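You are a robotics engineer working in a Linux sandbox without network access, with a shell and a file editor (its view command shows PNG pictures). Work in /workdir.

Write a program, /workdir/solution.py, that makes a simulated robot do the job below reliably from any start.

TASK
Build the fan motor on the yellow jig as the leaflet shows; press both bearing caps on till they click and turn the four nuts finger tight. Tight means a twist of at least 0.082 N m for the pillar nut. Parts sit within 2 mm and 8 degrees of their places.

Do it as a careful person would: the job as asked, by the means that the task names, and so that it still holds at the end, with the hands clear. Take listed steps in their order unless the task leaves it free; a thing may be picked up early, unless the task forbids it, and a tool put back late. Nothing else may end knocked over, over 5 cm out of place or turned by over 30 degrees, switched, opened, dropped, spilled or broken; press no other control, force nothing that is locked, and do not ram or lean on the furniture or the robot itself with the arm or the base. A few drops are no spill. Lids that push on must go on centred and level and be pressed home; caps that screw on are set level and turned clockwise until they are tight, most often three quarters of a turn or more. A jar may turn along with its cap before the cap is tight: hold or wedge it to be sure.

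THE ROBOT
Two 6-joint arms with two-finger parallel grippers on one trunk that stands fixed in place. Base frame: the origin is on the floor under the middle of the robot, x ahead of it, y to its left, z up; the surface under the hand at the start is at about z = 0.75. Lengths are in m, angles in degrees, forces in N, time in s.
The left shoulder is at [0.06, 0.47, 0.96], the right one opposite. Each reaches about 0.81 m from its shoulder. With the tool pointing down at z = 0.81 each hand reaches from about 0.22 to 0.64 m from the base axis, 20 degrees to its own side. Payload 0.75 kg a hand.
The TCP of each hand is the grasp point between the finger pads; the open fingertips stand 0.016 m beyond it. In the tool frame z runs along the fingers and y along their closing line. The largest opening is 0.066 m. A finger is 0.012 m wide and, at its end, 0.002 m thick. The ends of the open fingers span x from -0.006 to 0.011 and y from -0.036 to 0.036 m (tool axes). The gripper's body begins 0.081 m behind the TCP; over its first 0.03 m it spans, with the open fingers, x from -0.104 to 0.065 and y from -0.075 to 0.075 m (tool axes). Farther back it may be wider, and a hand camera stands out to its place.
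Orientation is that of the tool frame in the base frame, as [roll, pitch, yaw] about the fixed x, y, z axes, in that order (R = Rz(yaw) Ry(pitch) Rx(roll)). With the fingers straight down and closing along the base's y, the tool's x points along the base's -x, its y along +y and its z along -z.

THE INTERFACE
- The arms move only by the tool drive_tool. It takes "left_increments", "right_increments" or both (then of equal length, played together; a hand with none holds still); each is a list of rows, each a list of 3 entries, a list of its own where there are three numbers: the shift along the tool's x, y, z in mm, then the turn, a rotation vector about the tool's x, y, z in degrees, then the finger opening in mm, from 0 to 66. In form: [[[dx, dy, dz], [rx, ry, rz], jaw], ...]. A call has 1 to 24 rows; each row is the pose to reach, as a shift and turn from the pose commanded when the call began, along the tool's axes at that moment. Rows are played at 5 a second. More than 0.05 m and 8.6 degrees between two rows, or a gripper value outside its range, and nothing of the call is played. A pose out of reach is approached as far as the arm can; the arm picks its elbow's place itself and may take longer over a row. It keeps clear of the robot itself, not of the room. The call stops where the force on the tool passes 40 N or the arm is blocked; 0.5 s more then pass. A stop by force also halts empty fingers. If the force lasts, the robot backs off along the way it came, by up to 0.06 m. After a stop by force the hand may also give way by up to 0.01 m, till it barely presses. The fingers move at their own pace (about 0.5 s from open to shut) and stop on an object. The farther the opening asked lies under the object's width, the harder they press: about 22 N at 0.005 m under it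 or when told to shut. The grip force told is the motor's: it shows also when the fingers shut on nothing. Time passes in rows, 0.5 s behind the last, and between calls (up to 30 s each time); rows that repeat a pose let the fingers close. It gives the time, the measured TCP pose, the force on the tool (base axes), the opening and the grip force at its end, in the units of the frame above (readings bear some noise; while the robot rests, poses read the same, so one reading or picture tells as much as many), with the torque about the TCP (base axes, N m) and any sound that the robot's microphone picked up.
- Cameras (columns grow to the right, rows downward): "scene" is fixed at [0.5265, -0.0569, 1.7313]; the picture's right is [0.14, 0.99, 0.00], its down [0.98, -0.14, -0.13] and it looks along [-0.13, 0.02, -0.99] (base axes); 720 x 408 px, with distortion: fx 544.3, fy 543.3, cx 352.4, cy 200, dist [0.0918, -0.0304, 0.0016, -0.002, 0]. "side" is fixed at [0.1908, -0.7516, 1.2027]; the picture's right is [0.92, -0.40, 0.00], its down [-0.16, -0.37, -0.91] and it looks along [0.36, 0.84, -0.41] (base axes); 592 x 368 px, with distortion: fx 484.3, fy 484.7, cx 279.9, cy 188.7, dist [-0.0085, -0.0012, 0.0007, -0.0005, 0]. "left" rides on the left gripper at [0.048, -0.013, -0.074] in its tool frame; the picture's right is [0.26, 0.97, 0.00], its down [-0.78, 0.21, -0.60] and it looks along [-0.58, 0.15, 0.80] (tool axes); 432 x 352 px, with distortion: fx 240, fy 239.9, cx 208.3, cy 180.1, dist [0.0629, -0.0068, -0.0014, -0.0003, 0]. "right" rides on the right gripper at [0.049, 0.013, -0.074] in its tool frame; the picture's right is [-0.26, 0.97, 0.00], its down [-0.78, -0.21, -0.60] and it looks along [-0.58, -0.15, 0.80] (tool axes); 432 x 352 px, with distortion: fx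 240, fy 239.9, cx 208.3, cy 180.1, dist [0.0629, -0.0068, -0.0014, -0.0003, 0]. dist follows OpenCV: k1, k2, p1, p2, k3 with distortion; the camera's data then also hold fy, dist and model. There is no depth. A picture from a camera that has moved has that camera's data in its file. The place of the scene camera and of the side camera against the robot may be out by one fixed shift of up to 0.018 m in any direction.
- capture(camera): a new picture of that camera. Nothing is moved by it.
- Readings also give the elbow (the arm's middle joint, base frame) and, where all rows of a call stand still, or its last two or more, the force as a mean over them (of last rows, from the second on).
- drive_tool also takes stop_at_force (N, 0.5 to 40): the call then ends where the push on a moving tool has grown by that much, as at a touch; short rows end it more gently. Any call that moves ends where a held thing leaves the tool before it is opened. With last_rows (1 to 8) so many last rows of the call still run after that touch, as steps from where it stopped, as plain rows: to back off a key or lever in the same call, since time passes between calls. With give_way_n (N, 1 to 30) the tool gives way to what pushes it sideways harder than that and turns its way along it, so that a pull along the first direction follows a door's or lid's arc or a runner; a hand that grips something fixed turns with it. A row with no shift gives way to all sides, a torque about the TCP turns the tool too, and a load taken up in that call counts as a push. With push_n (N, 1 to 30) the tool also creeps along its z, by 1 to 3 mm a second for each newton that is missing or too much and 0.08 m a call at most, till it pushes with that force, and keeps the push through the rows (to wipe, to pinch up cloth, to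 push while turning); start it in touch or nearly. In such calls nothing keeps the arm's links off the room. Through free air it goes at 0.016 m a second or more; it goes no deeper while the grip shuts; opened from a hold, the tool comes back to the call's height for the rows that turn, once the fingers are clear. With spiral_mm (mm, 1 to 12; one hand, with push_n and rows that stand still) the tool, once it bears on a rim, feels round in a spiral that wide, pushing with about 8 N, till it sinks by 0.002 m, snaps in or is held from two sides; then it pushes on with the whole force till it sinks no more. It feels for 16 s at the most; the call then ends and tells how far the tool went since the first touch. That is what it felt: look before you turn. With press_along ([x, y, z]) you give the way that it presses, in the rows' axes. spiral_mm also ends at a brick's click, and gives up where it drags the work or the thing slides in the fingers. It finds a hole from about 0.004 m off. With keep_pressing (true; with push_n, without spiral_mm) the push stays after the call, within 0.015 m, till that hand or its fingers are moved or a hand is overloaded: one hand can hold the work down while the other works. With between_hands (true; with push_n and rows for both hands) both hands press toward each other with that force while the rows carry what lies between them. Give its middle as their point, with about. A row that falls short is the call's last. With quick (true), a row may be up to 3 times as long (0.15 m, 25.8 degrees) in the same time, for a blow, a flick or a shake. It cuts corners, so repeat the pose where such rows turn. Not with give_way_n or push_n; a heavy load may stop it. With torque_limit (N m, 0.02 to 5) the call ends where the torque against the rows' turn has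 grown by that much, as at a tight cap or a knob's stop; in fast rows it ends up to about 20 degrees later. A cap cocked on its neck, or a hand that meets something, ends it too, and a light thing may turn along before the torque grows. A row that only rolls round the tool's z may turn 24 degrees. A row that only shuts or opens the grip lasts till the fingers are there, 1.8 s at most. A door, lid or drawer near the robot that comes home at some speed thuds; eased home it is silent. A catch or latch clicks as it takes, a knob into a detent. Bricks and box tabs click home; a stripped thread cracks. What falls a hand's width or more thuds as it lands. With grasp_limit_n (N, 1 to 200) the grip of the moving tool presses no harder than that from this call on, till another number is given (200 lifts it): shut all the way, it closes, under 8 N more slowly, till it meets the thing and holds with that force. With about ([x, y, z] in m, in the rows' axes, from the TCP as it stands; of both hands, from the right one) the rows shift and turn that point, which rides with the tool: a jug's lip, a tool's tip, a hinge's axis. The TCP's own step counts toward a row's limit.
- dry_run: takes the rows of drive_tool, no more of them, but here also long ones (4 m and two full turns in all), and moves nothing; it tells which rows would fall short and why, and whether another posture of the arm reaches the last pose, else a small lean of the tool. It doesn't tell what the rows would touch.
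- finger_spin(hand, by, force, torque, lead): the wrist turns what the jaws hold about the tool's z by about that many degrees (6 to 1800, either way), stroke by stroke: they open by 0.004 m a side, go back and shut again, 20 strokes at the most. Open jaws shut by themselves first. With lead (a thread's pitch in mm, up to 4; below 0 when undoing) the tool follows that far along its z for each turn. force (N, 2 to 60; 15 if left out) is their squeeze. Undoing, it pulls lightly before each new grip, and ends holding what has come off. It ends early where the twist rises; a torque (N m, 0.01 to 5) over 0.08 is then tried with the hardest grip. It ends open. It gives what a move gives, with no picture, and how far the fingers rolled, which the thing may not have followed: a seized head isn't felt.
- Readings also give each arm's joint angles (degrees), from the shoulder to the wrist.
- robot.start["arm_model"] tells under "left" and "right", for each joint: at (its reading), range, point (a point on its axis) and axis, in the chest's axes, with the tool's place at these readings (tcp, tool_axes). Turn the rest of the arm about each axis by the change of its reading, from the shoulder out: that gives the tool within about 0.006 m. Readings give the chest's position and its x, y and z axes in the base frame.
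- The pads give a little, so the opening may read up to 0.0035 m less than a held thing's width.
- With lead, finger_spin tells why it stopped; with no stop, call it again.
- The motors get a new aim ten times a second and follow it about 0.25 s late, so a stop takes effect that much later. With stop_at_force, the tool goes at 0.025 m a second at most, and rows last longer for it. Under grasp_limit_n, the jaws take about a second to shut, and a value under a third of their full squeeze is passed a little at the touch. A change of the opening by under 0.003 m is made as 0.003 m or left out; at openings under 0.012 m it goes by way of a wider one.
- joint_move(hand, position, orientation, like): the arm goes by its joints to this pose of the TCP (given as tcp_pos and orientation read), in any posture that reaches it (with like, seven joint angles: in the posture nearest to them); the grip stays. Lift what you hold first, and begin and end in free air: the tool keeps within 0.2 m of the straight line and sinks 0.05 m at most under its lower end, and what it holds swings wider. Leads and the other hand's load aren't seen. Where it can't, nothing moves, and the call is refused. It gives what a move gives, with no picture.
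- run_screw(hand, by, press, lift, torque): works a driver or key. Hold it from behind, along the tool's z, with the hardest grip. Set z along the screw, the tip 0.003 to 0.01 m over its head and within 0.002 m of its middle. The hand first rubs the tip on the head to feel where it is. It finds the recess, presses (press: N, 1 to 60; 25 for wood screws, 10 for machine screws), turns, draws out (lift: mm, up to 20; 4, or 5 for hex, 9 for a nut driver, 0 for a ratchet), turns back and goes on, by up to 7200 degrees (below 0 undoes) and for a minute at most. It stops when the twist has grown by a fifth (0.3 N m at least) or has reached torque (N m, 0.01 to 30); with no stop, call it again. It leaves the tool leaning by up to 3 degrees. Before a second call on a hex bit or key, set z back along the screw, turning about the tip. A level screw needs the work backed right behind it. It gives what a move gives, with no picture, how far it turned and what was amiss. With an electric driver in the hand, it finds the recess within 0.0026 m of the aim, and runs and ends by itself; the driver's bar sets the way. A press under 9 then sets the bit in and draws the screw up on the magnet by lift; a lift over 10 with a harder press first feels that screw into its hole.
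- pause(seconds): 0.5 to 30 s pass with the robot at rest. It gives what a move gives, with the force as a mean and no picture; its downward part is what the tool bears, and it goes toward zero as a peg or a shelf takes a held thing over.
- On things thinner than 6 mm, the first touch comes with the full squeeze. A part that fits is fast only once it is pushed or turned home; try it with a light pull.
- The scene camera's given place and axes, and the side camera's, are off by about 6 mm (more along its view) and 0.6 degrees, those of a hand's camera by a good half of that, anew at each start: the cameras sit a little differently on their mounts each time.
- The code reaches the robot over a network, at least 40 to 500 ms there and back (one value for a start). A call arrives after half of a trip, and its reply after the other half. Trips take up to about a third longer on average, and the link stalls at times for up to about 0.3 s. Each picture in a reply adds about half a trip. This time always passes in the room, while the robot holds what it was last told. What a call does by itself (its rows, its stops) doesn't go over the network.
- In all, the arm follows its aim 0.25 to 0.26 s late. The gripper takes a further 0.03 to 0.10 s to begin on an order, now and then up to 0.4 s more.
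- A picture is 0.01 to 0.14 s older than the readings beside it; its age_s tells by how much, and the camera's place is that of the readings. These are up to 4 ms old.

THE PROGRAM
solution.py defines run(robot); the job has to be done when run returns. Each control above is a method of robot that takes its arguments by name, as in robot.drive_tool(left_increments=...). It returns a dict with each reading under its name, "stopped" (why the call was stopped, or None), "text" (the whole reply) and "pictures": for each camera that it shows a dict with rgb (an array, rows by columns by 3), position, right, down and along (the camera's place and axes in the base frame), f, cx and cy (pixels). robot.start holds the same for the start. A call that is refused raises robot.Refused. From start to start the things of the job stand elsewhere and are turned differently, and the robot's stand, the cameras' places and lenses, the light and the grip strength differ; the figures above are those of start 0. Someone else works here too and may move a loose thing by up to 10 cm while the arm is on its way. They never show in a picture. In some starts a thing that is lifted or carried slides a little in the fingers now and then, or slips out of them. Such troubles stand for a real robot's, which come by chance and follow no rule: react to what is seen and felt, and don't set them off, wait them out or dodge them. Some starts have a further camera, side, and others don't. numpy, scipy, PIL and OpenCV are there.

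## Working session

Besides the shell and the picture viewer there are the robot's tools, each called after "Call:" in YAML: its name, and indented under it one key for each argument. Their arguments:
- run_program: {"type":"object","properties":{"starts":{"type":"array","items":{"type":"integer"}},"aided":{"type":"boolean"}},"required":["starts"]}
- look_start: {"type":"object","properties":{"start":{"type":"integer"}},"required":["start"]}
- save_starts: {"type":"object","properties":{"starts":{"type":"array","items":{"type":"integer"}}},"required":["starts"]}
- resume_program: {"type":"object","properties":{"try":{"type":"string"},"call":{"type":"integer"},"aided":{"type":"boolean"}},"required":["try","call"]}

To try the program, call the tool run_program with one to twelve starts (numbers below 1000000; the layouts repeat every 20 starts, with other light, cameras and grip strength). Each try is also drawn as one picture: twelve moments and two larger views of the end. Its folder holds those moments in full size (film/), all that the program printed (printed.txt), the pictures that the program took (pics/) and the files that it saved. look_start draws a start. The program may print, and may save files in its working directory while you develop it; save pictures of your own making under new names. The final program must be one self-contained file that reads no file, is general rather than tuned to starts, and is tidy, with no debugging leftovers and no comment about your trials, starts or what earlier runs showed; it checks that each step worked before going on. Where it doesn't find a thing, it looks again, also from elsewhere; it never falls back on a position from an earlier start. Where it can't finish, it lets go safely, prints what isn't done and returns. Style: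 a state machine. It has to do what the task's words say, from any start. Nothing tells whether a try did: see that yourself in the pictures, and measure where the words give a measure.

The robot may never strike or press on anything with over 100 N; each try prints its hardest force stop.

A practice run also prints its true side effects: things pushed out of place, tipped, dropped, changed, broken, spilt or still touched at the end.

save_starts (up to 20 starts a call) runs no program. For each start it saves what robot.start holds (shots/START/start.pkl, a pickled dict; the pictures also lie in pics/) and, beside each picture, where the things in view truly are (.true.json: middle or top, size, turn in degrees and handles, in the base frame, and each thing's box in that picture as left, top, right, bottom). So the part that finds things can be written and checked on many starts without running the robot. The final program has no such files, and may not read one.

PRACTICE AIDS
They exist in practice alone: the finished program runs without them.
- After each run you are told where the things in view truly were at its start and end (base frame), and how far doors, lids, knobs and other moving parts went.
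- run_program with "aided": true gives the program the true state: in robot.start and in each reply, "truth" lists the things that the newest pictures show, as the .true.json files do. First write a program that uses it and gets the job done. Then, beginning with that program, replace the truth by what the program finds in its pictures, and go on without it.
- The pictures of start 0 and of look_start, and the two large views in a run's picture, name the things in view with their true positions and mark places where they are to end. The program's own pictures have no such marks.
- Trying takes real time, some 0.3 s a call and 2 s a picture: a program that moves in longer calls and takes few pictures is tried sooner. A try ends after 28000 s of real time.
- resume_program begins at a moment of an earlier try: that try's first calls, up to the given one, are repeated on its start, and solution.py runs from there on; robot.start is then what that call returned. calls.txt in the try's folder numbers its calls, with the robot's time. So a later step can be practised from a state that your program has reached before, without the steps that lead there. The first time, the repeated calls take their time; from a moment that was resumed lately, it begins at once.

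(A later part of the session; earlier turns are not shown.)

```bash
cd /workdir && cat src/a_geo.py src/b_vis.py
```

```text
from contextlib import suppress
from enum import Enum, auto
from itertools import product
from typing import NamedTuple

import cv2
import numpy as np
from scipy.spatial import ConvexHull, cKDTree
from scipy.spatial.transform import Rotation as Rot

UP = np.array([0., 0., 1.])


def unit(v):
    return v / np.maximum(np.linalg.norm(v, axis=-1, keepdims=True), 1e-12)


def rv(v):
    """The rotation matrix of a rotation vector in degrees."""
    return cv2.Rodrigues(np.radians(np.asarray(v, float)))[0]


def to_rv(R):
    return Rot.from_matrix(R).as_rotvec(degrees=True)


def Ry(a):
    c, s = np.cos(np.radians(a)), np.sin(np.radians(a))
    return np.array([[c, 0, s], [0, 1, 0], [-s, 0, c]])


def Rz(a):
    c, s = np.cos(np.radians(a)), np.sin(np.radians(a))
    return np.array([[c, -s, 0], [s, c, 0], [0, 0, 1]])


def wrap(a, period=360):
    return (a + period / 2) % period - period / 2


def bearing(v):
    return np.degrees(np.arctan2(v[1], v[0]))


def slant(R):
    """How many degrees a frame's z leans from the vertical."""
    return np.degrees(np.arccos(np.clip(R[2, 2], -1, 1)))


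def attitude(heading, tilt):
    """The tool's axes with its closing line level and its fingers pointing down and, by tilt, along heading."""
    return Rz(heading) @ Ry(180 - tilt)


def corners(k):
    return [(k, k), (-k, k), (-k, -k), (k, -k)]
class Frame:
    """A rigid frame (mm). It may ride on a parent; with a prior, a fit may move it."""

    def __init__(self, R=None, p=(0, 0, 0), parent=None):
        self.R = np.eye(3) if R is None else np.array(R, float)
        self.p = np.array(p, float)
        self.parent = parent
        self.prior = None
        self.cov = None

    def world(self):
        if self.parent is None:
            return self.R, self.p
        R, p = self.parent.world()
        return R @ self.R, R @ self.p + p

    def chain(self):
        return [self] + (self.parent.chain() if self.parent else [])

    def loosen(self, shift, turn, lever=(0, 0, 0)):
        """Let a fit move the frame: spreads in mm and degrees, along the parent's axes, about a point."""
        sigma = np.r_[np.broadcast_to(shift, 3), np.radians(np.broadcast_to(turn, 3))]
        A = np.eye(6)
        A[:3, 3:] = np.cross(lever, np.eye(3)).T
        return self.believe(A @ np.diag(np.maximum(sigma, 1e-5) ** 2) @ A.T)

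    def believe(self, cov):
        self.prior = (self.R.copy(), self.p.copy(), np.linalg.inv(cov))
        return self

    def fix(self):
        self.prior = None
        return self

    def nudge(self, d):
        self.p = self.p + d[:3]
        self.R = Rot.from_rotvec(d[3:]).as_matrix() @ self.R

    def offset(self):
        R, p, _ = self.prior
        return np.r_[self.p - p, Rot.from_matrix(self.R @ R.T).as_rotvec()]

    def move_to(self, parent):
        R, p = self.world()
        A, b = parent.world() if parent else (np.eye(3), np.zeros(3))
        self.R, self.p, self.parent = A.T @ R, A.T @ (p - b), parent
        return self


class Shape:
    """What a camera can see of a solid: its rims, the outlines of its round walls, and what it hides."""

    def __init__(self, step=1.5):
        self.step = step
        self.points, self.tangents = np.zeros((0, 3)), np.zeros((0, 3))
        self.walls, self.slabs = np.zeros((0, 5)), np.zeros((0, 7))
        self.hulls = []

    def _count(self, length):
        return max(2, int(round(length / self.step)))

    def line(self, a, b, n=None):
        a, b = np.array(a, float), np.array(b, float)
        n = n or self._count(np.linalg.norm(b - a))
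        t = (np.arange(n)[:, None] + .5) / n
        self.points = np.r_[self.points, a + t * (b - a)]
        self.tangents = np.r_[self.tangents, np.tile((b - a) / n, (n, 1))]
        return self

    def ring(self, r, z, at=(0, 0), arc=(0, 360)):
        span = np.radians(arc[1] - arc[0])
        n = self._count(r * span)
        a = np.radians(arc[0]) + span * (np.arange(n) + .5) / n
        c, s = np.cos(a), np.sin(a)
        self.points = np.r_[self.points, np.c_[at[0] + r * c, at[1] + r * s, z + 0 * a]]
        self.tangents = np.r_[self.tangents, np.c_[-s, c, 0 * a] * r * span / n]
        return self

    def square(self, half, corner, z):
        k = half - corner
        for turn in (0, 90, 180, 270):
            A = Rz(turn)
            self.line(A @ [half, -k, z], A @ [half, k, z])
            if corner > 1:
                self.ring(corner, z, (A @ [k, k, 0])[:2], (turn, turn + 90))
        return self

    def wall(self, r, z0, z1, at=(0, 0)):
        n = self._count(z1 - z0)
        z = z0 + (z1 - z0) * (np.arange(n) + .5) / n
        self.walls = np.r_[self.walls, [[at[0], at[1], h, r, (z1 - z0) / n] for h in z]]
        return self

    def slab(self, half, z0, z1, corner=None, hole=0., at=(0, 0)):
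        self.slabs = np.r_[self.slabs, [[at[0], at[1], half, half if corner is None else corner, hole, z0, z1]]]
        return self

    def tube(self, r, z0, z1, hole=0., at=(0, 0)):
        self.ring(r, z0, at).ring(r, z1, at).wall(r, z0, z1, at).slab(r, z0, z1, hole=hole, at=at)
        return self.ring(hole, z1, at) if hole else self

    def block(self, half, corner, z0, z1, hole=0., foot=True):
        self.square(half, corner, z1).slab(half, z0, z1, corner, hole)
        if foot:
            self.square(half, corner, z0)
        for at in corners(half - corner):
            self.wall(corner, z0, z1, at)
        return self

    def hull(self, points):
        self.hulls.append(np.unique(ConvexHull(points).equations.round(6), axis=0))
        return self

    def edges(self, eye):
        """Edge points and tangents, with the walls' outlines as seen from the eye."""
        w = self.walls
        if not len(w):
            return self.points, self.tangents
        d = eye[:2] - w[:, :2]
        a = np.arctan2(d[:, 1], d[:, 0])
        b = np.arccos(np.minimum(w[:, 3] / np.maximum(np.hypot(*d.T), 1e-6), 1))
        a, w = np.r_[a + b, a - b], np.r_[w, w]
        P = w[:, :3] + w[:, 3:4] * np.c_[np.cos(a), np.sin(a), 0 * a]
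        return np.r_[self.points, P], np.r_[self.tangents, w[:, 4:5] * UP]

    def hides(self, P, eye):
        """Which of these points the solid hides from the eye."""
        D = eye - P
        D[np.abs(D) < 1e-6] = 1e-6
        hidden = np.zeros(len(P), bool)
        if len(self.slabs):
            s = self.slabs[:, None, :]
            ta, tb = (s[..., 5] + .15 - P[:, 2]) / D[:, 2], (s[..., 6] - .15 - P[:, 2]) / D[:, 2]
            ox, oy = P[:, 0] - s[..., 0], P[:, 1] - s[..., 1]
            dd = D[:, 0] ** 2 + D[:, 1] ** 2
            mid = -(ox * D[:, 0] + oy * D[:, 1]) / dd
            outer = (s[..., 2] - s[..., 3]) * 1.4143 + s[..., 3]
            chord = np.sqrt(np.maximum(mid ** 2 + (outer ** 2 - ox ** 2 - oy ** 2) / dd, 0))
            t0 = np.maximum(np.maximum(np.minimum(ta, tb), mid - chord), 0)
            t1 = np.minimum(np.minimum(np.maximum(ta, tb), mid + chord), 1)
            k, i = np.nonzero(t1 > t0)
            t = t0[k, i, None] + (t1 - t0)[k, i, None] * np.linspace(0, 1, 11)
            x, y = ox[k, i, None] + t * D[i, :1], oy[k, i, None] + t * D[i, 1:2]
            half, corner, hole = self.slabs[k, 2:5].T[..., None]
            qx, qy = np.abs(x) - half + corner, np.abs(y) - half + corner
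            depth = corner - np.hypot(np.maximum(qx, 0), np.maximum(qy, 0)) - np.minimum(np.maximum(qx, qy), 0)
            hidden[i[((depth > .12) & ((np.hypot(x, y) > hole + .12) | (hole == 0))).any(1)]] = True
        for planes in self.hulls:
            out, rate = P @ planes[:, :3].T + planes[:, 3], D @ planes[:, :3].T
            t = -out / np.where(np.abs(rate) < 1e-9, 1e-9, rate)
            hidden |= np.where(rate < 0, t, 0).max(1, initial=0) < np.where(rate >= 0, t, 1).min(1, initial=1)
        return hidden

    def distance(self, P):
        """How far each of these points lies outside the solid's slabs."""
        s = self.slabs[:, None, :]
        x, y = P[:, 0] - s[..., 0], P[:, 1] - s[..., 1]
        qx, qy = np.abs(x) - s[..., 2] + s[..., 3], np.abs(y) - s[..., 2] + s[..., 3]
        out = np.hypot(np.maximum(qx, 0), np.maximum(qy, 0)) + np.minimum(np.maximum(qx, qy), 0) - s[..., 3]
        out = np.maximum(out, np.where(s[..., 4] > 0, s[..., 4] - np.hypot(x, y), -99))
        over = np.maximum(s[..., 5] - P[:, 2], P[:, 2] - s[..., 6])
        return (np.hypot(np.maximum(out, 0), np.maximum(over, 0)) + np.minimum(np.maximum(out, over), 0)).min(0, initial=99)


class Body(Frame):
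    def __init__(self, shape, R=None, p=(0, 0, 0), parent=None, name=''):
        super().__init__(R, p, parent)
        self.shape, self.name = shape, name


def camera_axes(pic):
    u, _, v = np.linalg.svd(np.c_[pic['right'], pic['down'], pic['along']])
    return u @ v


def unhidden(X, eye, bodies):
    """Which of these points none of the bodies hides from the eye."""
    seen = np.ones(len(X), bool)
    for b in bodies:
        R, p = b.world()
        if seen.any():
            seen[seen] = ~b.shape.hides((X[seen] - p) @ R, (eye - p) @ R)
    return seen


class View:
    """A picture, its lens and the frame of its camera."""

    def __init__(self, pic, frame, screens=()):
        self.rgb = pic['rgb']
        self.frame, self.screens, self.likenesses = frame, list(screens), {}
        self.focal = np.array([pic['f'], pic.get('fy', pic['f'])])
        self.centre = np.array([pic['cx'], pic['cy']])
        self.dist = np.array(pic.get('dist', np.zeros(5)), float)
        self.size = np.array(self.rgb.shape[1::-1])
        img = cv2.GaussianBlur(self.rgb.astype(np.float32), (0, 0), .6)
        self.img = img
        level = cv2.GaussianBlur(img.mean(2), (0, 0), 2.)[..., None] + 25
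        slopes = []
        for dx, dy in ((1, 0), (0, 1)):
            g = cv2.Scharr(img, cv2.CV_32F, dx, dy) / 32
            shade = (g * img).sum(2, keepdims=True) / ((img * img).sum(2, keepdims=True) + 1) * img
            slopes.append((shade + 2.5 * (g - shade)) / level)
        self.gx, self.gy = slopes

    def local(self, X):
        R, p = self.frame.world()
        return (X - p) @ R

    def pixels(self, C):
        xy = C[..., :2] / np.maximum(C[..., 2:], 1e-3)
        xy = np.clip(xy, -2, 2)
        x, y = xy[..., 0], xy[..., 1]
        k1, k2, p1, p2, k3 = self.dist
        r2 = x * x + y * y
        rr = np.minimum(r2, 1.6)
        k = 1 + rr * (k1 + rr * (k2 + rr * k3))
        return np.stack([x * k + 2 * p1 * x * y + p2 * (r2 + 2 * x * x),
                         y * k + p1 * (r2 + 2 * y * y) + 2 * p2 * x * y], -1) * self.focal + self.centre

    def project(self, X):
        return self.pixels(self.local(np.asarray(X, float)))

    def inside(self, uv, margin=2):
        return ((uv > margin) & (uv < self.size - 1 - margin)).all(-1)

    def rays(self, uv):
        K = np.array([[self.focal[0], 0, self.centre[0]], [0, self.focal[1], self.centre[1]], [0, 0, 1]])
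        xy = cv2.undistortPoints(np.asarray(uv, float).reshape(-1, 1, 2), K, self.dist)[:, 0]
        return unit(np.c_[xy, np.ones(len(xy))] @ self.frame.world()[0].T)

    @staticmethod
    def sample(img, uv):
        flat = np.ascontiguousarray(uv, np.float32).reshape(-1, uv.shape[-2] if uv.ndim > 2 else 1, 2)
        out = [cv2.remap(img, flat[k:k + 30000], None, cv2.INTER_LINEAR) for k in range(0, len(flat), 30000)]
        return np.concatenate(out).reshape(uv.shape[:-1] + img.shape[2:])

    def strength(self, uv, n):
        """How clear an edge with normal n is at these pixels."""
        gx, gy = self.sample(self.gx, uv), self.sample(self.gy, uv)
        nx, ny = n[..., :1].astype(np.float32), n[..., 1:].astype(np.float32)
        across, along = gx * nx + gy * ny, gy * nx - gx * ny
        return np.sqrt((across * across).sum(-1)) - .8 * np.sqrt((along * along).sum(-1))

    def clear(self, X, bodies):
        return unhidden(X, self.frame.world()[1], list(bodies) + [s for s in self.screens if s not in bodies])


class Edges:
    """The edge points of some bodies that a view shows, and where the picture has them."""

    def __init__(self, view, bodies, others=()):
        self.view, self.bodies = view, bodies
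        eye = view.frame.world()[1]
        P, X, T, who = [], [], [], []
        for k, b in enumerate(bodies):
            R, p = b.world()
            a, t = b.shape.edges((eye - p) @ R)
            P.append(a), X.append(a @ R.T + p), T.append(t @ R.T), who.append(np.full(len(a), k))
        P, X, T, who = map(np.concatenate, (P, X, T, who))
        C = view.local(X)
        uv = view.pixels(C)
        keep = (C[:, 2] > 15) & view.inside(uv, 3)
        keep[keep] = view.clear(X[keep], list(bodies) + [b for b in others if b not in bodies])
        self.index = np.nonzero(keep)[0]
        self.P, self.who, self.uv = P[keep], who[keep], uv[keep]
        t = view.project(X[keep] + T[keep] * .5) - view.project(X[keep] - T[keep] * .5)
        self.share = np.minimum(np.linalg.norm(t, axis=1) / 3, 1.3)
        self.normal = unit(t) @ [[0, 1], [-1, 0]]
        self.target, self.weight = self.uv, np.zeros(len(self.uv))

    def seek(self, span):
        """Look along each normal, up to span pixels, for the edge."""
        if not len(self.uv):
            return self
        s = np.arange(-np.ceil(span) - .5, np.ceil(span) + 1, .5)
        at = self.uv[:, None] + s[:, None] * self.normal[:, None]
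        m = self.view.strength(at, self.normal[:, None])
        a, b, c = m[:, :-2], m[:, 1:-1], m[:, 2:]
        clarity = np.maximum(b, 0) ** 2 / (b * b + .05 ** 2)
        score = np.where((b >= a) & (b > c), clarity * np.sqrt(np.abs(b)) * np.exp(-(s[1:-1] / span) ** 2 * 1.5), 0)
        k, i = score.argmax(1), np.arange(len(m))
        fine = .25 * (a[i, k] - c[i, k]) / np.minimum(a[i, k] - 2 * b[i, k] + c[i, k], -1e-9)
        self.target = self.uv + (s[1:-1][k] + np.clip(fine, -.3, .3))[:, None] * self.normal
        self.weight = np.where(score[i, k] > 0, clarity[i, k], 0) * self.share
        return self

    def points(self):
        X = np.empty_like(self.P)
        for k, b in enumerate(self.bodies):
            R, p = b.world()
            X[self.who == k] = self.P[self.who == k] @ R.T + p
        return X

    def misses(self, X=None):
        return ((self.view.project(self.points() if X is None else X) - self.target) * self.normal).sum(1)

    def signs(self, frame):
        """1 where a frame carries the edge point, -1 where it carries the camera, 0 where both or neither."""
        return np.array([frame in b.chain() for b in self.bodies], float)[self.who] - (frame in self.view.frame.chain())

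    def rows(self, free):
        """The misses in pixels and their slopes against the free frames."""
        X = self.points()
        C = self.view.local(X)
        n = self.normal * self.view.focal / C[:, 2:]
        g = np.c_[n, -(n * C[:, :2]).sum(1) / C[:, 2]] @ self.view.frame.world()[0].T
        J = np.zeros((len(X), 6 * len(free)))
        for j, f in enumerate(free):
            sign = self.signs(f)
            i = np.nonzero(sign)[0]
            A = f.parent.world()[0] if f.parent else np.eye(3)
            J[i, 6 * j:6 * j + 6] = sign[i, None] * np.c_[g[i] @ A, np.cross(X[i] - f.world()[1], g[i]) @ A]
        return self.misses(X), J

    def agreement(self, body=None, within=.9):
        """The share of the expected edges that the picture shows, and their length in pixels."""
        i = np.ones(len(self.who), bool) if body is None else self.who == self.bodies.index(body)
        total = self.share[i].sum()
        return (self.weight * (np.abs(self.misses()) < within))[i].sum() / max(total, 1e-6), 3 * total


def fit(sightings, free, others=(), spans=(5, 3, 2, 1.5)):
    """Move the free frames till the bodies' edges lie on those in the pictures. sightings: (view, bodies)."""
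    for span in spans:
        found = [Edges(view, bodies, others).seek(span) for view, bodies in sightings]
        for scale in (span * .6, span * .4, span * .3):
            H, g = np.zeros((6 * len(free),) * 2), np.zeros(6 * len(free))
            for e in found:
                r, J = e.rows(free)
                w = e.weight / (1 + (r / scale) ** 2) ** 2 / max(scale, .8) ** 2
                H += J.T @ (J * w[:, None])
                g += J.T @ (w * r)
            for j, f in enumerate(free):
                k = slice(6 * j, 6 * j + 6)
                H[k, k] += f.prior[2]
                g[k] += f.prior[2] @ f.offset()
            cov = np.linalg.inv(H)
            step = -cov @ g
            for j, f in enumerate(free):
                k = slice(6 * j, 6 * j + 6)
                f.nudge(step[k])
                f.cov = cov[k, k]
    return found


BINS = 8


def nearest_edges(view):
    """For each direction of an edge's normal and each pixel: the nearest pixel with such an edge."""
    if not hasattr(view, 'nearest'):
        xx, yy, xy = (view.gx ** 2).sum(2), (view.gy ** 2).sum(2), (view.gx * view.gy).sum(2)
        angle = .5 * np.arctan2(2 * xy, xx - yy)
        size = np.sqrt(np.hypot(xx - yy, 2 * xy)) * 4000
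        ridge = cv2.Canny((size * np.cos(angle)).astype(np.int16), (size * np.sin(angle)).astype(np.int16),
                          110, 200, L2gradient=True) > 0
        view.nearest = np.zeros((BINS, *angle.shape, 2), np.int16)
        for k in range(BINS):
            on = ridge & (np.abs(np.cos(angle - k * np.pi / BINS)) > np.cos(.85 * np.pi / BINS))
            on[0, 0] = True
            label = cv2.distanceTransformWithLabels((~on).astype(np.uint8), cv2.DIST_L2, 3,
                                                    labelType=cv2.DIST_LABEL_PIXEL)[1]
            view.nearest[k] = np.argwhere(on)[:, ::-1][label - 1]
    return view.nearest


def search(sightings, frame, others=(), tries=200, spread=1.):
    """Try many poses of a frame within its prior, draw each toward the pictures' edges and keep the best."""
    sets = []
    for view, bodies in sightings:
        e = Edges(view, bodies, others)
        sign = e.signs(frame)
        share = e.share * (sign != 0)
        if share.sum() > 3:
            i = np.unique(np.searchsorted(np.cumsum(share), np.linspace(.001, .999, 320) * share.sum()))
            bins = np.round(np.arctan2(*e.normal[i].T[::-1]) / np.pi * BINS).astype(int) % BINS
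            sets.append((view, e.points()[i], sign[i[0]], e.rows([frame])[1][i], e.normal[i], bins, share.sum() / len(i)))
    info, now, origin = frame.prior[2], frame.offset(), frame.world()[1]
    axes = frame.parent.world()[0] if frame.parent else np.eye(3)
    D = np.random.default_rng(0).standard_normal((tries, 6)) @ np.linalg.cholesky(np.linalg.inv(info)).T * spread - now
    D[0] = 0
    for scale in (14, 10, 7, 5, 4, 4, 3, 2.5, 2, 1.5, 1.5) if sets else ():
        H, g = np.tile(info, (len(D), 1, 1)), (D + now) @ info
        score = -.5 * (g * (D + now)).sum(1)
        shift, turn = D[:, None, :3] @ axes.T, Rot.from_rotvec(D[:, 3:] @ axes.T).as_matrix()
        for view, X, sign, J, normal, bins, share in sets:
            moved = (X - origin) @ turn.transpose(0, 2, 1) + shift if sign > 0 else (X - origin - shift) @ turn
            at = view.project(moved + origin)
            x, y = np.moveaxis(np.clip(np.round(at), 0, view.size - 1).astype(int), 2, 0)
            miss = at - nearest_edges(view)[bins, y, x]
            near = share / (1 + (miss ** 2).sum(2) / scale ** 2) ** 2
            H += (near @ (J[:, :, None] * J[:, None]).reshape(-1, 36)).reshape(-1, 6, 6) / scale ** 2
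            g += (near * (miss * normal).sum(2)) @ J / scale ** 2
            score += near.sum(1)
        D -= np.linalg.solve(H, g[..., None])[..., 0]
        if scale <= 4:
            D = D[np.argsort(-score)[:len(D) // 2 + 1]]
    frame.nudge(D[0])
```

```bash
cd /workdir && cat src/c_arm.py src/d_parts.py src/e_plan.py
```

```text
UPPER_ARM, FOREARM, HAND = np.array([60., 0., 300.]), 300., 199.7
CAMERA_MOUNT = {'left': ([-31.15, -24.0, 72.46], [48.5, -12.9, -72.9]),
                'right': ([-25.68, -33.4, 100.8], [48.5, 12.9, -73.6])}
OPEN = 66.
SAG = np.array([0, .13, .07, .08, .1, 0])
FRICTION, LOAD_FRICTION = np.array([.17, 0, .3, .15, .15, .15]), np.array([0, .095, 0, 0, 0, 0])
STIFFNESS = np.array([.75, 4.6, 4., 1.36, .65, .18])
PRESS_STIFFNESS = np.array([1.5, 4.3, 4.2, 1.4, 1.2, 1.])
NUDGES = np.stack(np.meshgrid(*[np.linspace(-1.5, 1.5, 7)] * 3), -1).reshape(-1, 3)
# The errors of an arm's readings: six joint offsets, then a shift and a turn at the tool, and the same at the bench.
USUAL_ERRORS = np.r_[[0] * 6, -2.45, [0] * 11]
ERROR_SPREAD = np.r_[.7, .3, .5, 2.5, 2.5, 2.5, .6, .6, .6, .3, .3, .3, 10, 10, 5, .3, .3, 2.5]
STRAY = np.diag(np.r_[[.5] * 3, [.15] * 3] ** 2)
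PIVOT = np.array([500., 0., 760.])
TO_DEGREES = np.diag(np.r_[1, 1, 1, np.degrees([1, 1, 1])])


def finger_edges(side):
    m = np.array([1, side, 1])
    return (Shape().line([10.9, 0, 16.1] * m, [1, 0, 16.1] * m, 14)
            .line([10.9, 1.63, 16.1] * m, [19.5, 23.74, -30] * m, 40)
            .line([1, 0, 16.1] * m, [-19.05, 5.47, -40] * m, 40))


def skin(sections, step):
    """Points on a solid whose cross-sections (z, x0, x1, y0, y1) are rectangles."""
    sections, points = np.array(sections, float), []
    for z in np.linspace(sections[0, 0], sections[-1, 0], int(np.ptp(sections[:, 0]) / step) + 2):
        x0, x1, y0, y1 = (np.interp(z, sections[:, 0], column) for column in sections.T[1:])
        x, y = np.meshgrid(*(np.linspace(a, b, int((b - a) / step) + 2) for a, b in ((x0, x1), (y0, y1))))
        rim = (x == x0) | (x == x1) | (y == y0) | (y == y1) | (z == sections[-1, 0])
        points.append(np.c_[x[rim], y[rim], np.full(rim.sum(), z)])
    return np.concatenate(points)


FINGER = [(-72, -18, 18, 7.5, 25), (-52, -24, 28, 7, 26), (-44, -21.5, 30, 6.7, 26), (-36, -18.5, 27.5, 6, 24.6),
          (16.1, 1, 10.9, 0, 1.6)]
FINGER_SKIN = skin(FINGER, 2.5)
HAND_SKIN = np.r_[skin([(-115, -28, 28, -76, 76), (-72, -20, 20, -72, 72)], 6),
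                  skin([(-98, 20, 68, -28, 28), (-68, 38, 62, -26, 26)], 6),
                  skin([(-150, -105, -28, -28, 28), (-95, -105, -55, -28, 28)], 8),
                  skin([(-240, -35, 35, -35, 35), (-115, -30, 30, -30, 30)], 10)]
PINCH = np.array([5.9, 0, 14.])


def finger_solid(side):
    m = np.array([1, side, 1])
    blade = [[11.5, -.6, 16.7], [.4, -.6, 16.7], [11.5, 2.2, 16.7], [.4, 2.2, 16.7], [22.3, 5.7, -40], [22.3, 28.5, -40],
             [-20.5, 4.9, -40], [-20.5, 27, -40], [-27, 7, -60], [-27, 27, -60], [21, 8, -72], [21, 28, -72]]
    knee = [[x, y, z] for x, z in ((21, -34), (30, -43), (32, -50), (28, -58), (15, -62), (15, -36)) for y in (6, 28)]
    return Shape().hull(blade * m).hull(knee * m)


FINGERS = {side: finger_solid(side) for side in (1, -1)}


def fingers(tool, gap):
    return [Body(FINGERS[s], p=(0, s * gap / 2, 0), parent=tool) for s in (1, -1)]


def hand_skin(gap, load=None):
    """Points on a hand and on what it holds, in the tool's frame."""
    finger = FINGER_SKIN + [0, gap / 2, 0]
    held = np.zeros((0, 3))
    if load is not None:
        held = np.r_[load.shape.points, [[0, 0, load.shape.slabs[:, 5].min()]]] @ load.R.T + load.p
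    return np.r_[finger, finger * [1, -1, 1], HAND_SKIN, held]


def clearance(R, p, points, bodies, least=25.):
    """The least distance between some bodies and these points of a hand at a pose."""
    X = points @ R.T + p
    for body in bodies:
        A, b = body.world()
        slabs = body.shape.slabs
        if X[:, 2].min() < b[2] + slabs[:, 6].max() + 40 * (1 - A[2, 2]) + least:
            P = (X - b) @ A
            wide = (np.abs(slabs[:, :2]).max(1) + slabs[:, 2]).max() + least
            near = (np.abs(P[:, 0]) < wide) & (np.abs(P[:, 1]) < wide) & (P[:, 2] < slabs[:, 6].max() + least)
            least = body.shape.distance(P[near]).min(initial=least)
    return least


class Trouble(Exception):
    """Something hasn't gone as it should."""


class Slip(Trouble):
    """What the fingers held has left them."""


class Arm:
    """One arm: its kinematics, what the camera has shown of their errors, and moves that allow for its friction."""
    just_driven = None

    def __init__(self, robot, name):
        self.robot, self.name = robot, name
        self.side = 1 if name == 'right' else -1
        self.shoulder = np.array([60., -470. * self.side, 960.])
        self.errors, self.doubt = USUAL_ERRORS, np.diag(ERROR_SPREAD ** 2)
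        self.marks, self.stray = [], np.zeros(6)
        self.jaw, self.load, self.weight, self.clicks = OPEN, None, 0., 0
        self.take(robot.start)
        self.goal = self.aim = self.q
        self.sense, self.trim, self.way = np.zeros(6), np.zeros((2, 6)), np.zeros(6)
        self.told_mount = self.mount_in(robot.start['pictures'][name])
        self.mount = self.find_mount(robot.start['pictures'][name])

    def forward(self, q):
        """The tool's axes and place at these joint angles, and their slopes (mm and degrees per degree)."""
        s = self.side
        R1 = Rz(s * q[0])
        R3 = R1 @ Ry(q[1] + q[2])
        elbow = self.shoulder + R1 @ Ry(q[1]) @ UPPER_ARM
        wrist = elbow + R3[:, 2] * FOREARM
        R5 = R3 @ Rz(s * q[3]) @ Ry(q[4])
        p = wrist + R5[:, 2] * HAND
        axes = np.array([s * UP, R1[:, 1], R1[:, 1], s * R3[:, 2], R5[:, 1], s * R5[:, 2]])
        levers = p - np.array([self.shoulder, self.shoulder, elbow, wrist, wrist, wrist])
        return R5 @ Rz(s * q[5]), p, np.c_[np.radians(np.cross(axes, levers)), axes].T

    def inverse(self, R, p):
        """The joint angles for a pose; beyond the reach, those of the stretched arm."""
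        w = p - R[:, 2] * HAND - self.shoulder
        a, b = np.linalg.norm(UPPER_ARM), FOREARM
        bend = np.arccos(np.clip((w @ w - a * a - b * b) / (2 * a * b), -1, 1))
        crook = np.arctan2(UPPER_ARM[0], UPPER_ARM[2])
        q1 = np.degrees(np.arctan2(np.hypot(*w[:2]), w[2]) - np.arctan2(b * np.sin(bend), a + b * np.cos(bend)) - crook)
        q2 = np.degrees(bend + crook)
        M = (Rz(bearing(w)) @ Ry(q1 + q2)).T @ R
        return np.array([self.side * bearing(w), q1, q2, self.side * bearing(M[:, 2]), slant(M),
                         self.side * bearing([-M[2, 0], M[2, 1]])])

    def take(self, reply):
        """Note the readings of a reply."""
        n = self.name
        self.read(np.delete(reply[n + '_joint angles'], 2),
                  Rot.from_euler('xyz', reply[n + '_orientation'], degrees=True).as_matrix(),
                  np.array(reply[n + '_tcp_pos']) * 1000)
        self.gap = reply[n + '_finger_gap'] * 1000
        self.force = np.array(reply.get(n + '_mean force', reply[n + '_wrist_force']))
        self.torque = np.array(reply[n + '_wrist_torque'])
        self.clicks += any(sound in str(reply.get('heard')) for sound in ('snap', 'click'))

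    def read(self, q, R, p):
        A, b, J = self.forward(q)
        self.q = q + np.linalg.solve(J.T @ J + np.eye(6), J.T @ np.r_[p - b, to_rv(R @ A.T)])

    def pose(self, q=None):
        """Where the tool truly is at these joint readings."""
        e, bench = self.errors, rv(self.errors[15:])
        R, p, _ = self.forward((self.q if q is None else q) + e[:6])
        return (rv(self.stray[3:]) @ bench @ R @ rv(e[9:12]),
                bench @ (p + R @ e[6:9] - PIVOT) + PIVOT + e[12:15] + self.stray[:3])

    def joints(self, R, p):
        """The joint readings at which the tool truly has this pose."""
        e, bench = self.errors, rv(self.errors[15:])
        A = bench.T @ rv(self.stray[3:]).T @ R @ rv(e[9:12]).T
        return self.inverse(A, bench.T @ (p - PIVOT - e[12:15] - self.stray[:3]) + PIVOT - A @ e[6:9]) - e[:6]

    def slopes(self, q):
        """How the tool's true pose changes with each of the errors."""
        R, p, J = self.forward(q + self.errors[:6])
        none, one = np.zeros((3, 3)), np.eye(3)
        return np.c_[J, np.block([[R, none, one, np.radians(np.cross(one, p - PIVOT)).T], [none, R, none, one]])]

    def surprise(self, q, tool):
        """How far a tool frame that was seen lies from where the readings put it."""
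        R, p = self.pose(q)
        return np.r_[tool.p - p, to_rv(tool.R @ R.T)]

    def command(self, q, sense):
        """The command that brings the joints to q against gravity and, in the sense that they move, friction."""
        load = -self.forward(q)[2][2]
        trim = self.trim[0] * (1 - sense) / 2 + self.trim[1] * (1 + sense) / 2
        give = self.weight * np.degrees(load) / 1000 / STIFFNESS
        return q - load * SAG - give + (FRICTION + np.abs(load) * LOAD_FRICTION + .35 * np.abs(give)) * sense - trim

    def head_for(self, q):
        self.sense = np.clip(self.sense + (q - self.goal) / .08, -1, 1)
        self.goal = q
        return self.command(q, self.sense)

    def strain(self, q):
        """How far the shoulder's command has to lead it to raise the arm here."""
        return (q - self.command(q, -np.ones(6)))[1] - self.trim[0, 1]

    def jump(self, q):
        """A short move through free air by an absolute command, which is more exact than rows are."""
        aim = self.head_for(q)
        R, p, _ = self.forward(aim)
        try:
            self.take(self.robot.joint_move(hand=self.name, position=list(p / 1000), like=list(np.insert(aim, 2, 0)),
                                            orientation=list(Rot.from_matrix(R).as_euler('xyz', degrees=True))))
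            self.aim, Arm.just_driven = aim, None
        except self.robot.Refused:
            self.follow([q])

    def halt(self):
        """Stay where the arm has got to."""
        self.goal, self.aim, self.sense = self.q, self.q, np.zeros(6)
        self.jump(self.q)

    def way_down(self, q, height, point):
        """The joints' travel that sinks a point by this height, with a slight turn so that no joint stands still."""
        R, _, J = self.forward(q)
        ways = np.c_[-height * UP - np.cross(np.radians(NUDGES), R @ point), NUDGES] @ np.linalg.inv(J).T
        lively = np.minimum(np.abs(ways) / [.25, .4, .5, .7, .7, .3], 1).min(1)
        return ways[np.argmax(lively - .15 * np.linalg.norm(NUDGES, axis=1))]

    def settle(self, R, p, across, along, point=PINCH, height=8):
        """Come down on a pose, again if need be, till a point of the tool is this near to its place. Returns the miss."""
        if np.linalg.norm(self.pose()[1] - p) > height + 8:
            self.go(R, p + (height + 3) * UP, pace=10)
        shift = np.zeros(3)
        for k in range(4):
            q = self.joints(R, p + shift)
            way = self.way_down(q, height, point)
            self.jump(q - way)
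            self.jump(q)
            A, b = self.pose()
            miss = A @ point + b - R @ point - p
            if np.hypot(*miss[:2]) < across and abs(miss[2]) < along:
                break
            self.trim[(self.sense > 0) * 1, range(6)] += np.clip(self.q - q, -.5, .5) * .3
            self.trim = np.clip(self.trim, -.7, .7)
            shift -= np.clip(miss, -4, 4) * (.65 if k == 0 else .35)
        self.way = way / height
        return miss

    def sink(self, depth):
        """Go on down the way that the arm has settled, so that no joint turns back."""
        self.follow([self.goal + self.way * d for d in np.linspace(0, depth, int(depth / 3) + 2)[1:]])

    def drive(self, aims, jaws=None, **options):
        """Play joint commands, one a row."""
        jaws = np.broadcast_to(self.jaw if jaws is None else jaws, len(aims))
        for k in range(0, len(aims), 24):
            A, b, _ = self.forward(self.aim)
            poses = [self.forward(q)[:2] for q in aims[k:k + 24]]
            rows = [[list(A.T @ (p - b)), list(to_rv(A.T @ R)), float(jaw)] for (R, p), jaw in zip(poses, jaws[k:])]
            reply = self.robot.drive_tool(**{self.name + '_increments': rows}, **options)
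            self.take(reply)
            self.aim, self.jaw, Arm.just_driven = aims[k + len(rows) - 1], rows[-1][2], self
            if reply['stopped'] or np.abs(self.q - self.aim).max() > 9:
                self.halt()
                why = str(reply['stopped'])
                raise (Slip if 'left the tool' in why else Trouble)(f'the {self.name} arm stopped short: {why}')

    def follow(self, path, jaws=None, **options):
        """Go through these joint readings, one a row, with each joint's friction taken up ahead of it."""
        aims = [self.head_for(q) for q in path]
        rows, openings, last = [], [], self.aim
        for q, jaw in zip(aims, np.broadcast_to(self.jaw if jaws is None else jaws, len(aims))):
            n = self.rows_between(last, q, 44, 7.5)
            rows += [last + (q - last) * (k + 1) / n for k in range(n)]
            openings += [jaw] * n
            last = q
        self.drive(rows, openings, **options)

    def rows_between(self, q0, q1, mm, degrees):
        rates = [self.forward(q)[2] @ (q1 - q0) for q in np.linspace(q0, q1, 1 if np.abs(q1 - q0).max() < 5 else 5)]
        return int(max(max(np.linalg.norm(r[:3]) / mm, np.linalg.norm(r[3:]) / degrees) for r in rates)) + 1

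    def line(self, R, p, pace, start=None):
        """Joint readings along a straight way to a pose, at pace mm a row, slowing toward the end."""
        A, b = start or self.pose(self.goal)
        turn = to_rv(R @ A.T)
        n = int(max(np.linalg.norm(p - b) / pace, np.linalg.norm(turn) / min(pace, 6))) + 1
        steps = np.r_[np.ones(n - 1), .6, .3, .1]
        return [self.joints(rv(turn * t) @ A, b + (p - b) * t) for t in np.cumsum(steps) / steps.sum()]

    def go(self, R, p, pace=12, jaw=None):
        self.follow(self.line(R, p, pace), jaw)

    def swing(self, q0, q1):
        """Joint readings along a steady turn of the joints, slowing toward the end."""
        steps = np.r_[.5, np.ones(self.rows_between(q0, q1, 32, 7) - 1), .6, .3, .1]
        return [q0 + (q1 - q0) * t for t in np.cumsum(steps) / steps.sum()]

    def grip(self, jaw, **options):
        self.drive([self.aim] * 2, jaw, **options)

    def mount_in(self, pic):
        """The camera's axes and place against the tool's readings, as a picture's data give them."""
        R, p, _ = self.forward(self.q)
        return R.T @ camera_axes(pic), R.T @ (np.array(pic['position']) * 1000 - p)

    def find_mount(self, pic):
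        """Where the camera truly sits on the gripper, from the open fingers in its picture."""
        camera = Frame(rv(CAMERA_MOUNT[self.name][0]), CAMERA_MOUNT[self.name][1]).loosen(4, .35)
        sightings = [(View(pic, camera), [Body(finger_edges(s), p=(0, s * self.gap / 2, 0)) for s in (1, -1)])]
        search(sightings, camera)
        fit(sightings, [camera], spans=(4, 3, 2, 1.5))
        return camera.fix()

    def look(self):
        """A view from the hand's camera. Its data also tell how far the joints have crept since the last readings."""
        pic = self.robot.capture(camera=self.name)['pictures'][self.name]
        if Arm.just_driven is self:
            self.told_mount, Arm.just_driven = self.mount_in(pic), None
        R = camera_axes(pic) @ self.told_mount[0].T
        self.read(self.q, R, np.array(pic['position']) * 1000 - R @ self.told_mount[1])
        tool = Frame()
        view = View(pic, Frame(self.mount.R, self.mount.p, tool), fingers(tool, self.gap))
        view.tool, view.arm, view.q = tool, self, self.q
        return self.expect(view)

    def expect(self, view, spread=1):
        """Set a view's tool frame to what the readings make of it, as loose as the arm's errors are unknown."""
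        slopes, keep = self.slopes(view.q), 0
        if self.marks:
            keep = np.exp(-np.linalg.norm(view.q - self.marks[-1][0]) / 60)
            slopes = slopes - keep * self.slopes(self.marks[-1][0])
        cov, to_radians = slopes @ self.doubt @ slopes.T + (1.25 - keep ** 2) * STRAY, np.linalg.inv(TO_DEGREES)
        view.tool.R, view.tool.p = self.pose(view.q)
        view.tool.believe(to_radians @ cov @ to_radians * spread ** 2)
        return view

    def learn(self, view):
        """Fit the errors to the poses that the camera has shown; what is left over at the newest is kept as well."""
        self.marks = [mark for mark in self.marks if np.linalg.norm(mark[0] - view.q) > 8][-24:] + [(view.q, view.tool)]
        self.stray = np.zeros(6)
        for leniency in (np.inf, 40, 20):
            H, g = np.diag(ERROR_SPREAD ** -2), (USUAL_ERRORS - self.errors) / ERROR_SPREAD ** 2
            for q, tool in self.marks:
                miss, slopes = self.surprise(q, tool), self.slopes(q)
                info = np.linalg.inv(TO_DEGREES @ tool.cov @ TO_DEGREES + STRAY)
                gain = slopes.T @ info / (1 + miss @ info @ miss / leniency)
                H, g = H + gain @ slopes, g + gain @ miss
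            self.doubt = np.linalg.inv(H)
            self.errors = self.errors + self.doubt @ g
        self.stray = self.surprise(view.q, view.tool)
ROD_PITCH, ROD_RADIUS, ROD_TOP, JIG_TOP, SHAFT_TOP = 22.5, 2.25, 95.3, 23.8, 96.9


def jig_shape():
    s = Shape(3).block(50.3, 6.8, 0, JIG_TOP).ring(6.3, JIG_TOP)
    for at in corners(ROD_PITCH):
        s.wall(ROD_RADIUS, JIG_TOP, ROD_TOP - 3, at).slab(ROD_RADIUS, JIG_TOP, ROD_TOP, at=at)
    return s


def plate(z0, z1, hole=0., corner=5.4, bore=2.9):
    s = Shape(2).block(29.05, corner, z0, z1, hole)
    for at in corners(ROD_PITCH):
        s.ring(bore, z1, at)
    return s


def nut_shape():
    s = Shape().ring(2.35, 17.8)
    tips = [Rz(60 * k) @ [6.83, 0, 0] for k in range(6)]
    for a, b in zip(tips, np.roll(tips, 1, 0)):
        s.line(a, b).line(a + 17.8 * UP, b + 17.8 * UP).line(a, a + 17.8 * UP)
    return s.slab(5.9, 0, 17.8).hull([a * .98 + z * UP for a in tips for z in (.1, 17.7)])


class Kind(NamedTuple):
    """A kind of thing. Its patch is a ring (inner and outer radius, height) that shows its colour, which is given
    against the mat's as brightness, red less blue, and green less the two."""
    shape: Shape
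    count: int
    period: int
    radius: float
    patch: tuple
    colour: tuple
    stand: float = 0
    weight: float = 0


KINDS = {
    'jig': Kind(jig_shape(), 1, 90, 68, (10, 45, JIG_TOP), (.14, 1.47, .28)),
    'rear bell': Kind(plate(0, 19.5, 25.2).slab(29, 0, 3.7, 5.4, 4.8).ring(25.2, 19.5).ring(25.2, 3.9).ring(8.45, 4.6),
                      1, 90, 39, (10, 27, 11), (-.9, .28, -.01), weight=.6),
    'front bell': Kind(plate(0, 19.8).ring(8.55, 21.5).ring(4.85, 19.8), 1, 90, 39, (10, 27, 16), (.4, .34, .01),
                       weight=.6),
    'stator': Kind(plate(0, 19.7, corner=5, bore=2.8).slab(23, 19.7, 27, hole=18), 1, 90, 39, (18.5, 22.5, 26),
                   (-.45, 1.39, 0), stand=10.1, weight=3.6),
    'armature': Kind(Shape(2).tube(17.5, 0, 21.7).wall(3.55, 21.7, 94.5).ring(2.4, SHAFT_TOP).slab(3.5, -31, SHAFT_TOP),
                     1, 0, 17.5, (5, 16, 20), (.13, .42, .03), stand=34.3, weight=2),
    'bush': Kind(Shape().ring(6.6, 10.4).ring(4, 10.4).wall(7.25, 3, 8).ring(6.6, 0).slab(6.6, 0, 10.4).slab(7.25, 2.5, 8.5),
                 2, 0, 7.25, (2, 6.5, 6), (-.63, 1.1, .15)),
    'felt': Kind(Shape().tube(11.4, 0, 7.1, 7.8).ring(7.8, 0), 2, 0, 11.4, (8.3, 11, 6), (.64, .39, .03)),
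    'cap': Kind(Shape().tube(14.7, 0, 12.6, 5.75), 2, 0, 14.7, (6.5, 13.5, 12), (.08, .51, .04)),
    'spacer': Kind(Shape().tube(7.5, 0, 13, 4.4), 1, 0, 7.5, (4.5, 7, 11), (.37, .41, .04)),
    'washer': Kind(Shape().tube(6.4, 0, 2.2, 3.3), 4, 0, 6.4, (3.5, 6, 2), (-.22, 1.04, -.23), stand=10.4),
    'nut': Kind(nut_shape(), 4, 60, 6.8, (0, 5, 10), (-.8, 1.35, .32), stand=1.8),
}
ARMATURE_BLOCK = Shape().slab(25, 0, 31)
FOOT = {'stator': 8.}
LYING = {'armature': 17.5, 'bush': 7.25, 'spacer': 7.5, 'nut': 5.9}
class Step(NamedTuple):
    """A step of the leaflet. Heights are those of the part's underside over the mat."""
    name: str
    hand: str
    tilts: tuple
    grip: tuple
    width: float
    stages: tuple
    low: float
    rest: float
    at: tuple = (0, 0)


RODS, SHAFT = ('jig', ROD_TOP, .55), 139.5
ROD_ORDER = [(ROD_PITCH * x, ROD_PITCH * y) for x, y in ((1, 1), (1, -1), (-1, 1), (-1, -1))]
STEPS = [
    Step('rear bell', 'right', (22, 28, 35), (10, 5.9), 58.1, (RODS,), 21.5, 23.8),
    Step('bush', 'left', (37, 40), (7.2, 7.8), 14.5, (('rear bell', 28, .7),), 25.5, 27.5),
    Step('felt', 'left', (37, 40), (5.8, 7.8), 22.8, (('bush', 38, .5),), 29, 29.5),
    Step('cap', 'left', (37, 40), (10, 7), 29.4, (('rear bell', 37.2, .55),), 28, 28.6),
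    Step('stator', 'right', (49, 45), (11, 5.9), 58.1, (RODS,), 41.3, 43.2),
    Step('armature', 'left', (48, 44), (66, 5.9), 7.1, (('rear bell', 72, .5),), 40, 42.6),
    Step('spacer', 'left', (41, 45), (7, 7), 15, (('armature', SHAFT, .5),), 64, 65),
    Step('front bell', 'right', (28, 35), (10, 5.9), 58.1, (('armature', SHAFT - 16, .8), RODS), 61, 63.3),
    Step('bush', 'right', (28, 35, 41), (5, 7), 14.5, (('armature', SHAFT, .4),), 81.3, 83.6),
    Step('felt', 'right', (28, 35, 41), (4, 7), 22.8, (('armature', SHAFT, 1.5), ('bush', 94.2, .5)), 83, 85.4),
    Step('cap', 'right', (28, 35, 41), (7, 7), 29.4, (('armature', SHAFT, .8), ('bush', 93, .55)), 82.5, 84.2),
    *[Step('washer', 'right', (22, 28, 34, 40), (-.5, 7.5), 12.8, (RODS,), 88, 83.6, at) for at in ROD_ORDER],
    *[Step('nut', 'right', (25, 30, 35, 40, 45), (13, 5.9), 12.2, (RODS,), 89, 86.2, at) for at in ROD_ORDER],
]
TIP = 16.1
OPEN_HAND = cKDTree(hand_skin(OPEN))
HAND_SKETCH = OPEN_HAND.data[np.unique((OPEN_HAND.data // 14).astype(int), axis=0, return_index=True)[1]]


def apart(one, other):
    """The least distance between two hands at these poses, up to 60 mm."""
    (R, p), (A, b) = one, other
    if np.linalg.norm(p - b) > 520:
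        return 60.
    return min(OPEN_HAND.query((HAND_SKETCH @ R.T + p - b) @ A, distance_upper_bound=60)[0].min(), 60.)


def ease(q):
    """How well the arm moves at these joint angles: 1 is at ease, below 0 it is too near a limit or a singularity."""
    return min(1, (q[2] - 33) / 14, (q[4] - 14) / 14, (122 - q[4]) / 10, (66 - q[1]) / 4,
               (165 - abs(q[3])) / 20, (165 - abs(q[5])) / 20)


def grasp_pose(step, point, heading, tilt):
    """The tool's pose with the fingertips on a step's part that stands at a point."""
    R = attitude(heading, tilt)
    return R, point + step.grip[0] * UP - R @ [step.grip[1], 0, TIP]


def rate_grasp(arm, step, point, heading, tilt, hands, bodies, ups):
    """How good a grasp is for the arm and for the room round the fingers, also some way above: 1 at best, below 0 bad."""
    R, p = grasp_pose(step, point, heading, tilt)
    score = min(ease(arm.joints(R, p + up * UP)) for up in (ups[0], ups[-1]))
    for hand, up in product(hands, ups):
        if score > -.3:
            score = min(score, (clearance(R, p + up * UP, hand, bodies, 6) + 1) / 6)
    return score


def best_heading(arm, step, point, yaw, tilt, gaps, bodies, ups):
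    """The best of the headings from which an arm can hold a part at a point, with its score."""
    ahead, period = bearing(point - arm.shoulder), KINDS[step.name].period
    headings = ahead + wrap(yaw + np.arange(0, 360, period or 5) - ahead)
    hands = [hand_skin(min(gap, OPEN)) for gap in gaps]
    liked = 0 if period == 90 else ahead
    return max((rate_grasp(arm, step, point, h, tilt, hands, bodies, ups) - abs(h - liked) / 400, h)
               for h in headings if abs(h - ahead) < 75)


def widest_stroke(arm, step, point, tilt, bodies):
    """The widest clockwise sweep of headings over which an arm can turn a nut: its span and its first heading.
    Since the shutting fingers square the nut, more than a whole number of flats gains nothing."""
    hands, best, span = [hand_skin(gap) for gap in (step.width - 1, step.width + 8)], (0, 0), -5
    for h in bearing(point - arm.shoulder) + np.arange(-80, 81, 5):
        span = span + 5 if rate_grasp(arm, step, point, h, tilt, hands, bodies, (-1, 6)) > .3 else -5
        best = max(best, (span, h))
    span = min(best[0], 120 if best[0] >= 120 else 60)
    return span, best[1] - (best[0] - span) / 2


def upright(part, heading, yaw):
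    """The tool's axes that hold a part upright, at about this heading and, if the part is square, at this yaw."""
    up = part.R[:, 2]
    y = unit(np.array([0, 1., 0]) - up * up[1])
    R = Rz(heading) @ np.array([np.cross(y, up), y, up])
    return Rz(wrap(yaw - bearing(R @ part.R[:, 0]), 90)) @ R if KINDS[part.name].period == 90 else R


def vantage(arm, point, heading, tilt, height=235):
    """The pose from which a hand's camera, at this height over a point, sees it clear of the fingers."""
    R = attitude(heading, tilt)
    ray = R @ arm.mount.R @ [0, -.3, 1]
    return R, point + ray * height / ray[2] - R @ arm.mount.p


def lookout(arm, parts, worker, bodies):
    """A pose from which a hand's camera sees some parts from the side while the other hand goes through its poses."""
    X = np.concatenate([patch_points(part) for part in parts])
    X[:, 2] += max(0, parts[0].shape.slabs[:, 6].min() - KINDS[parts[0].name].patch[2])
    point, eye, (A, b) = X.mean(0), arm.mount.p, worker[0]
    across = unit((point - A @ eye - b)[:2])
    choices = []
    for heading, tilt, away, dip in product(bearing(point - arm.shoulder) + np.arange(-50, 51, 10), (15, 25, 35, 45, 55),
                                            (140, 160, 185, 220), (0, 12, 22)):
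        R = attitude(heading, tilt)
        ray = R @ arm.mount.R @ [0, -np.sin(np.radians(dip)), np.cos(np.radians(dip))]
        choices.append((away / 60 + 2 * abs(unit(ray[:2]) @ across) + abs(ray[2] + .5) * 2 + dip / 60,
                        R, point - ray * away - R @ eye))
    best, screens = (np.inf, None, None), bodies + fingers(Frame(A, b), 2 * KINDS[parts[0].name].radius)
    for cost, R, p in sorted(choices, key=lambda c: c[0]):
        if (cost < best[0] and ease(arm.joints(R, p)) > .2 and all(apart((R, p), pose) > 28 for pose in worker)
                and clearance(R, p, OPEN_HAND.data, bodies) > 20):
            hidden = 1 - unhidden(X, R @ eye + p, screens + fingers(Frame(R, p), OPEN)).mean()
            best = min(best, (cost + 3 * hidden, R, p), key=lambda c: c[0])
    return best[1:] if best[1] is not None else None
```

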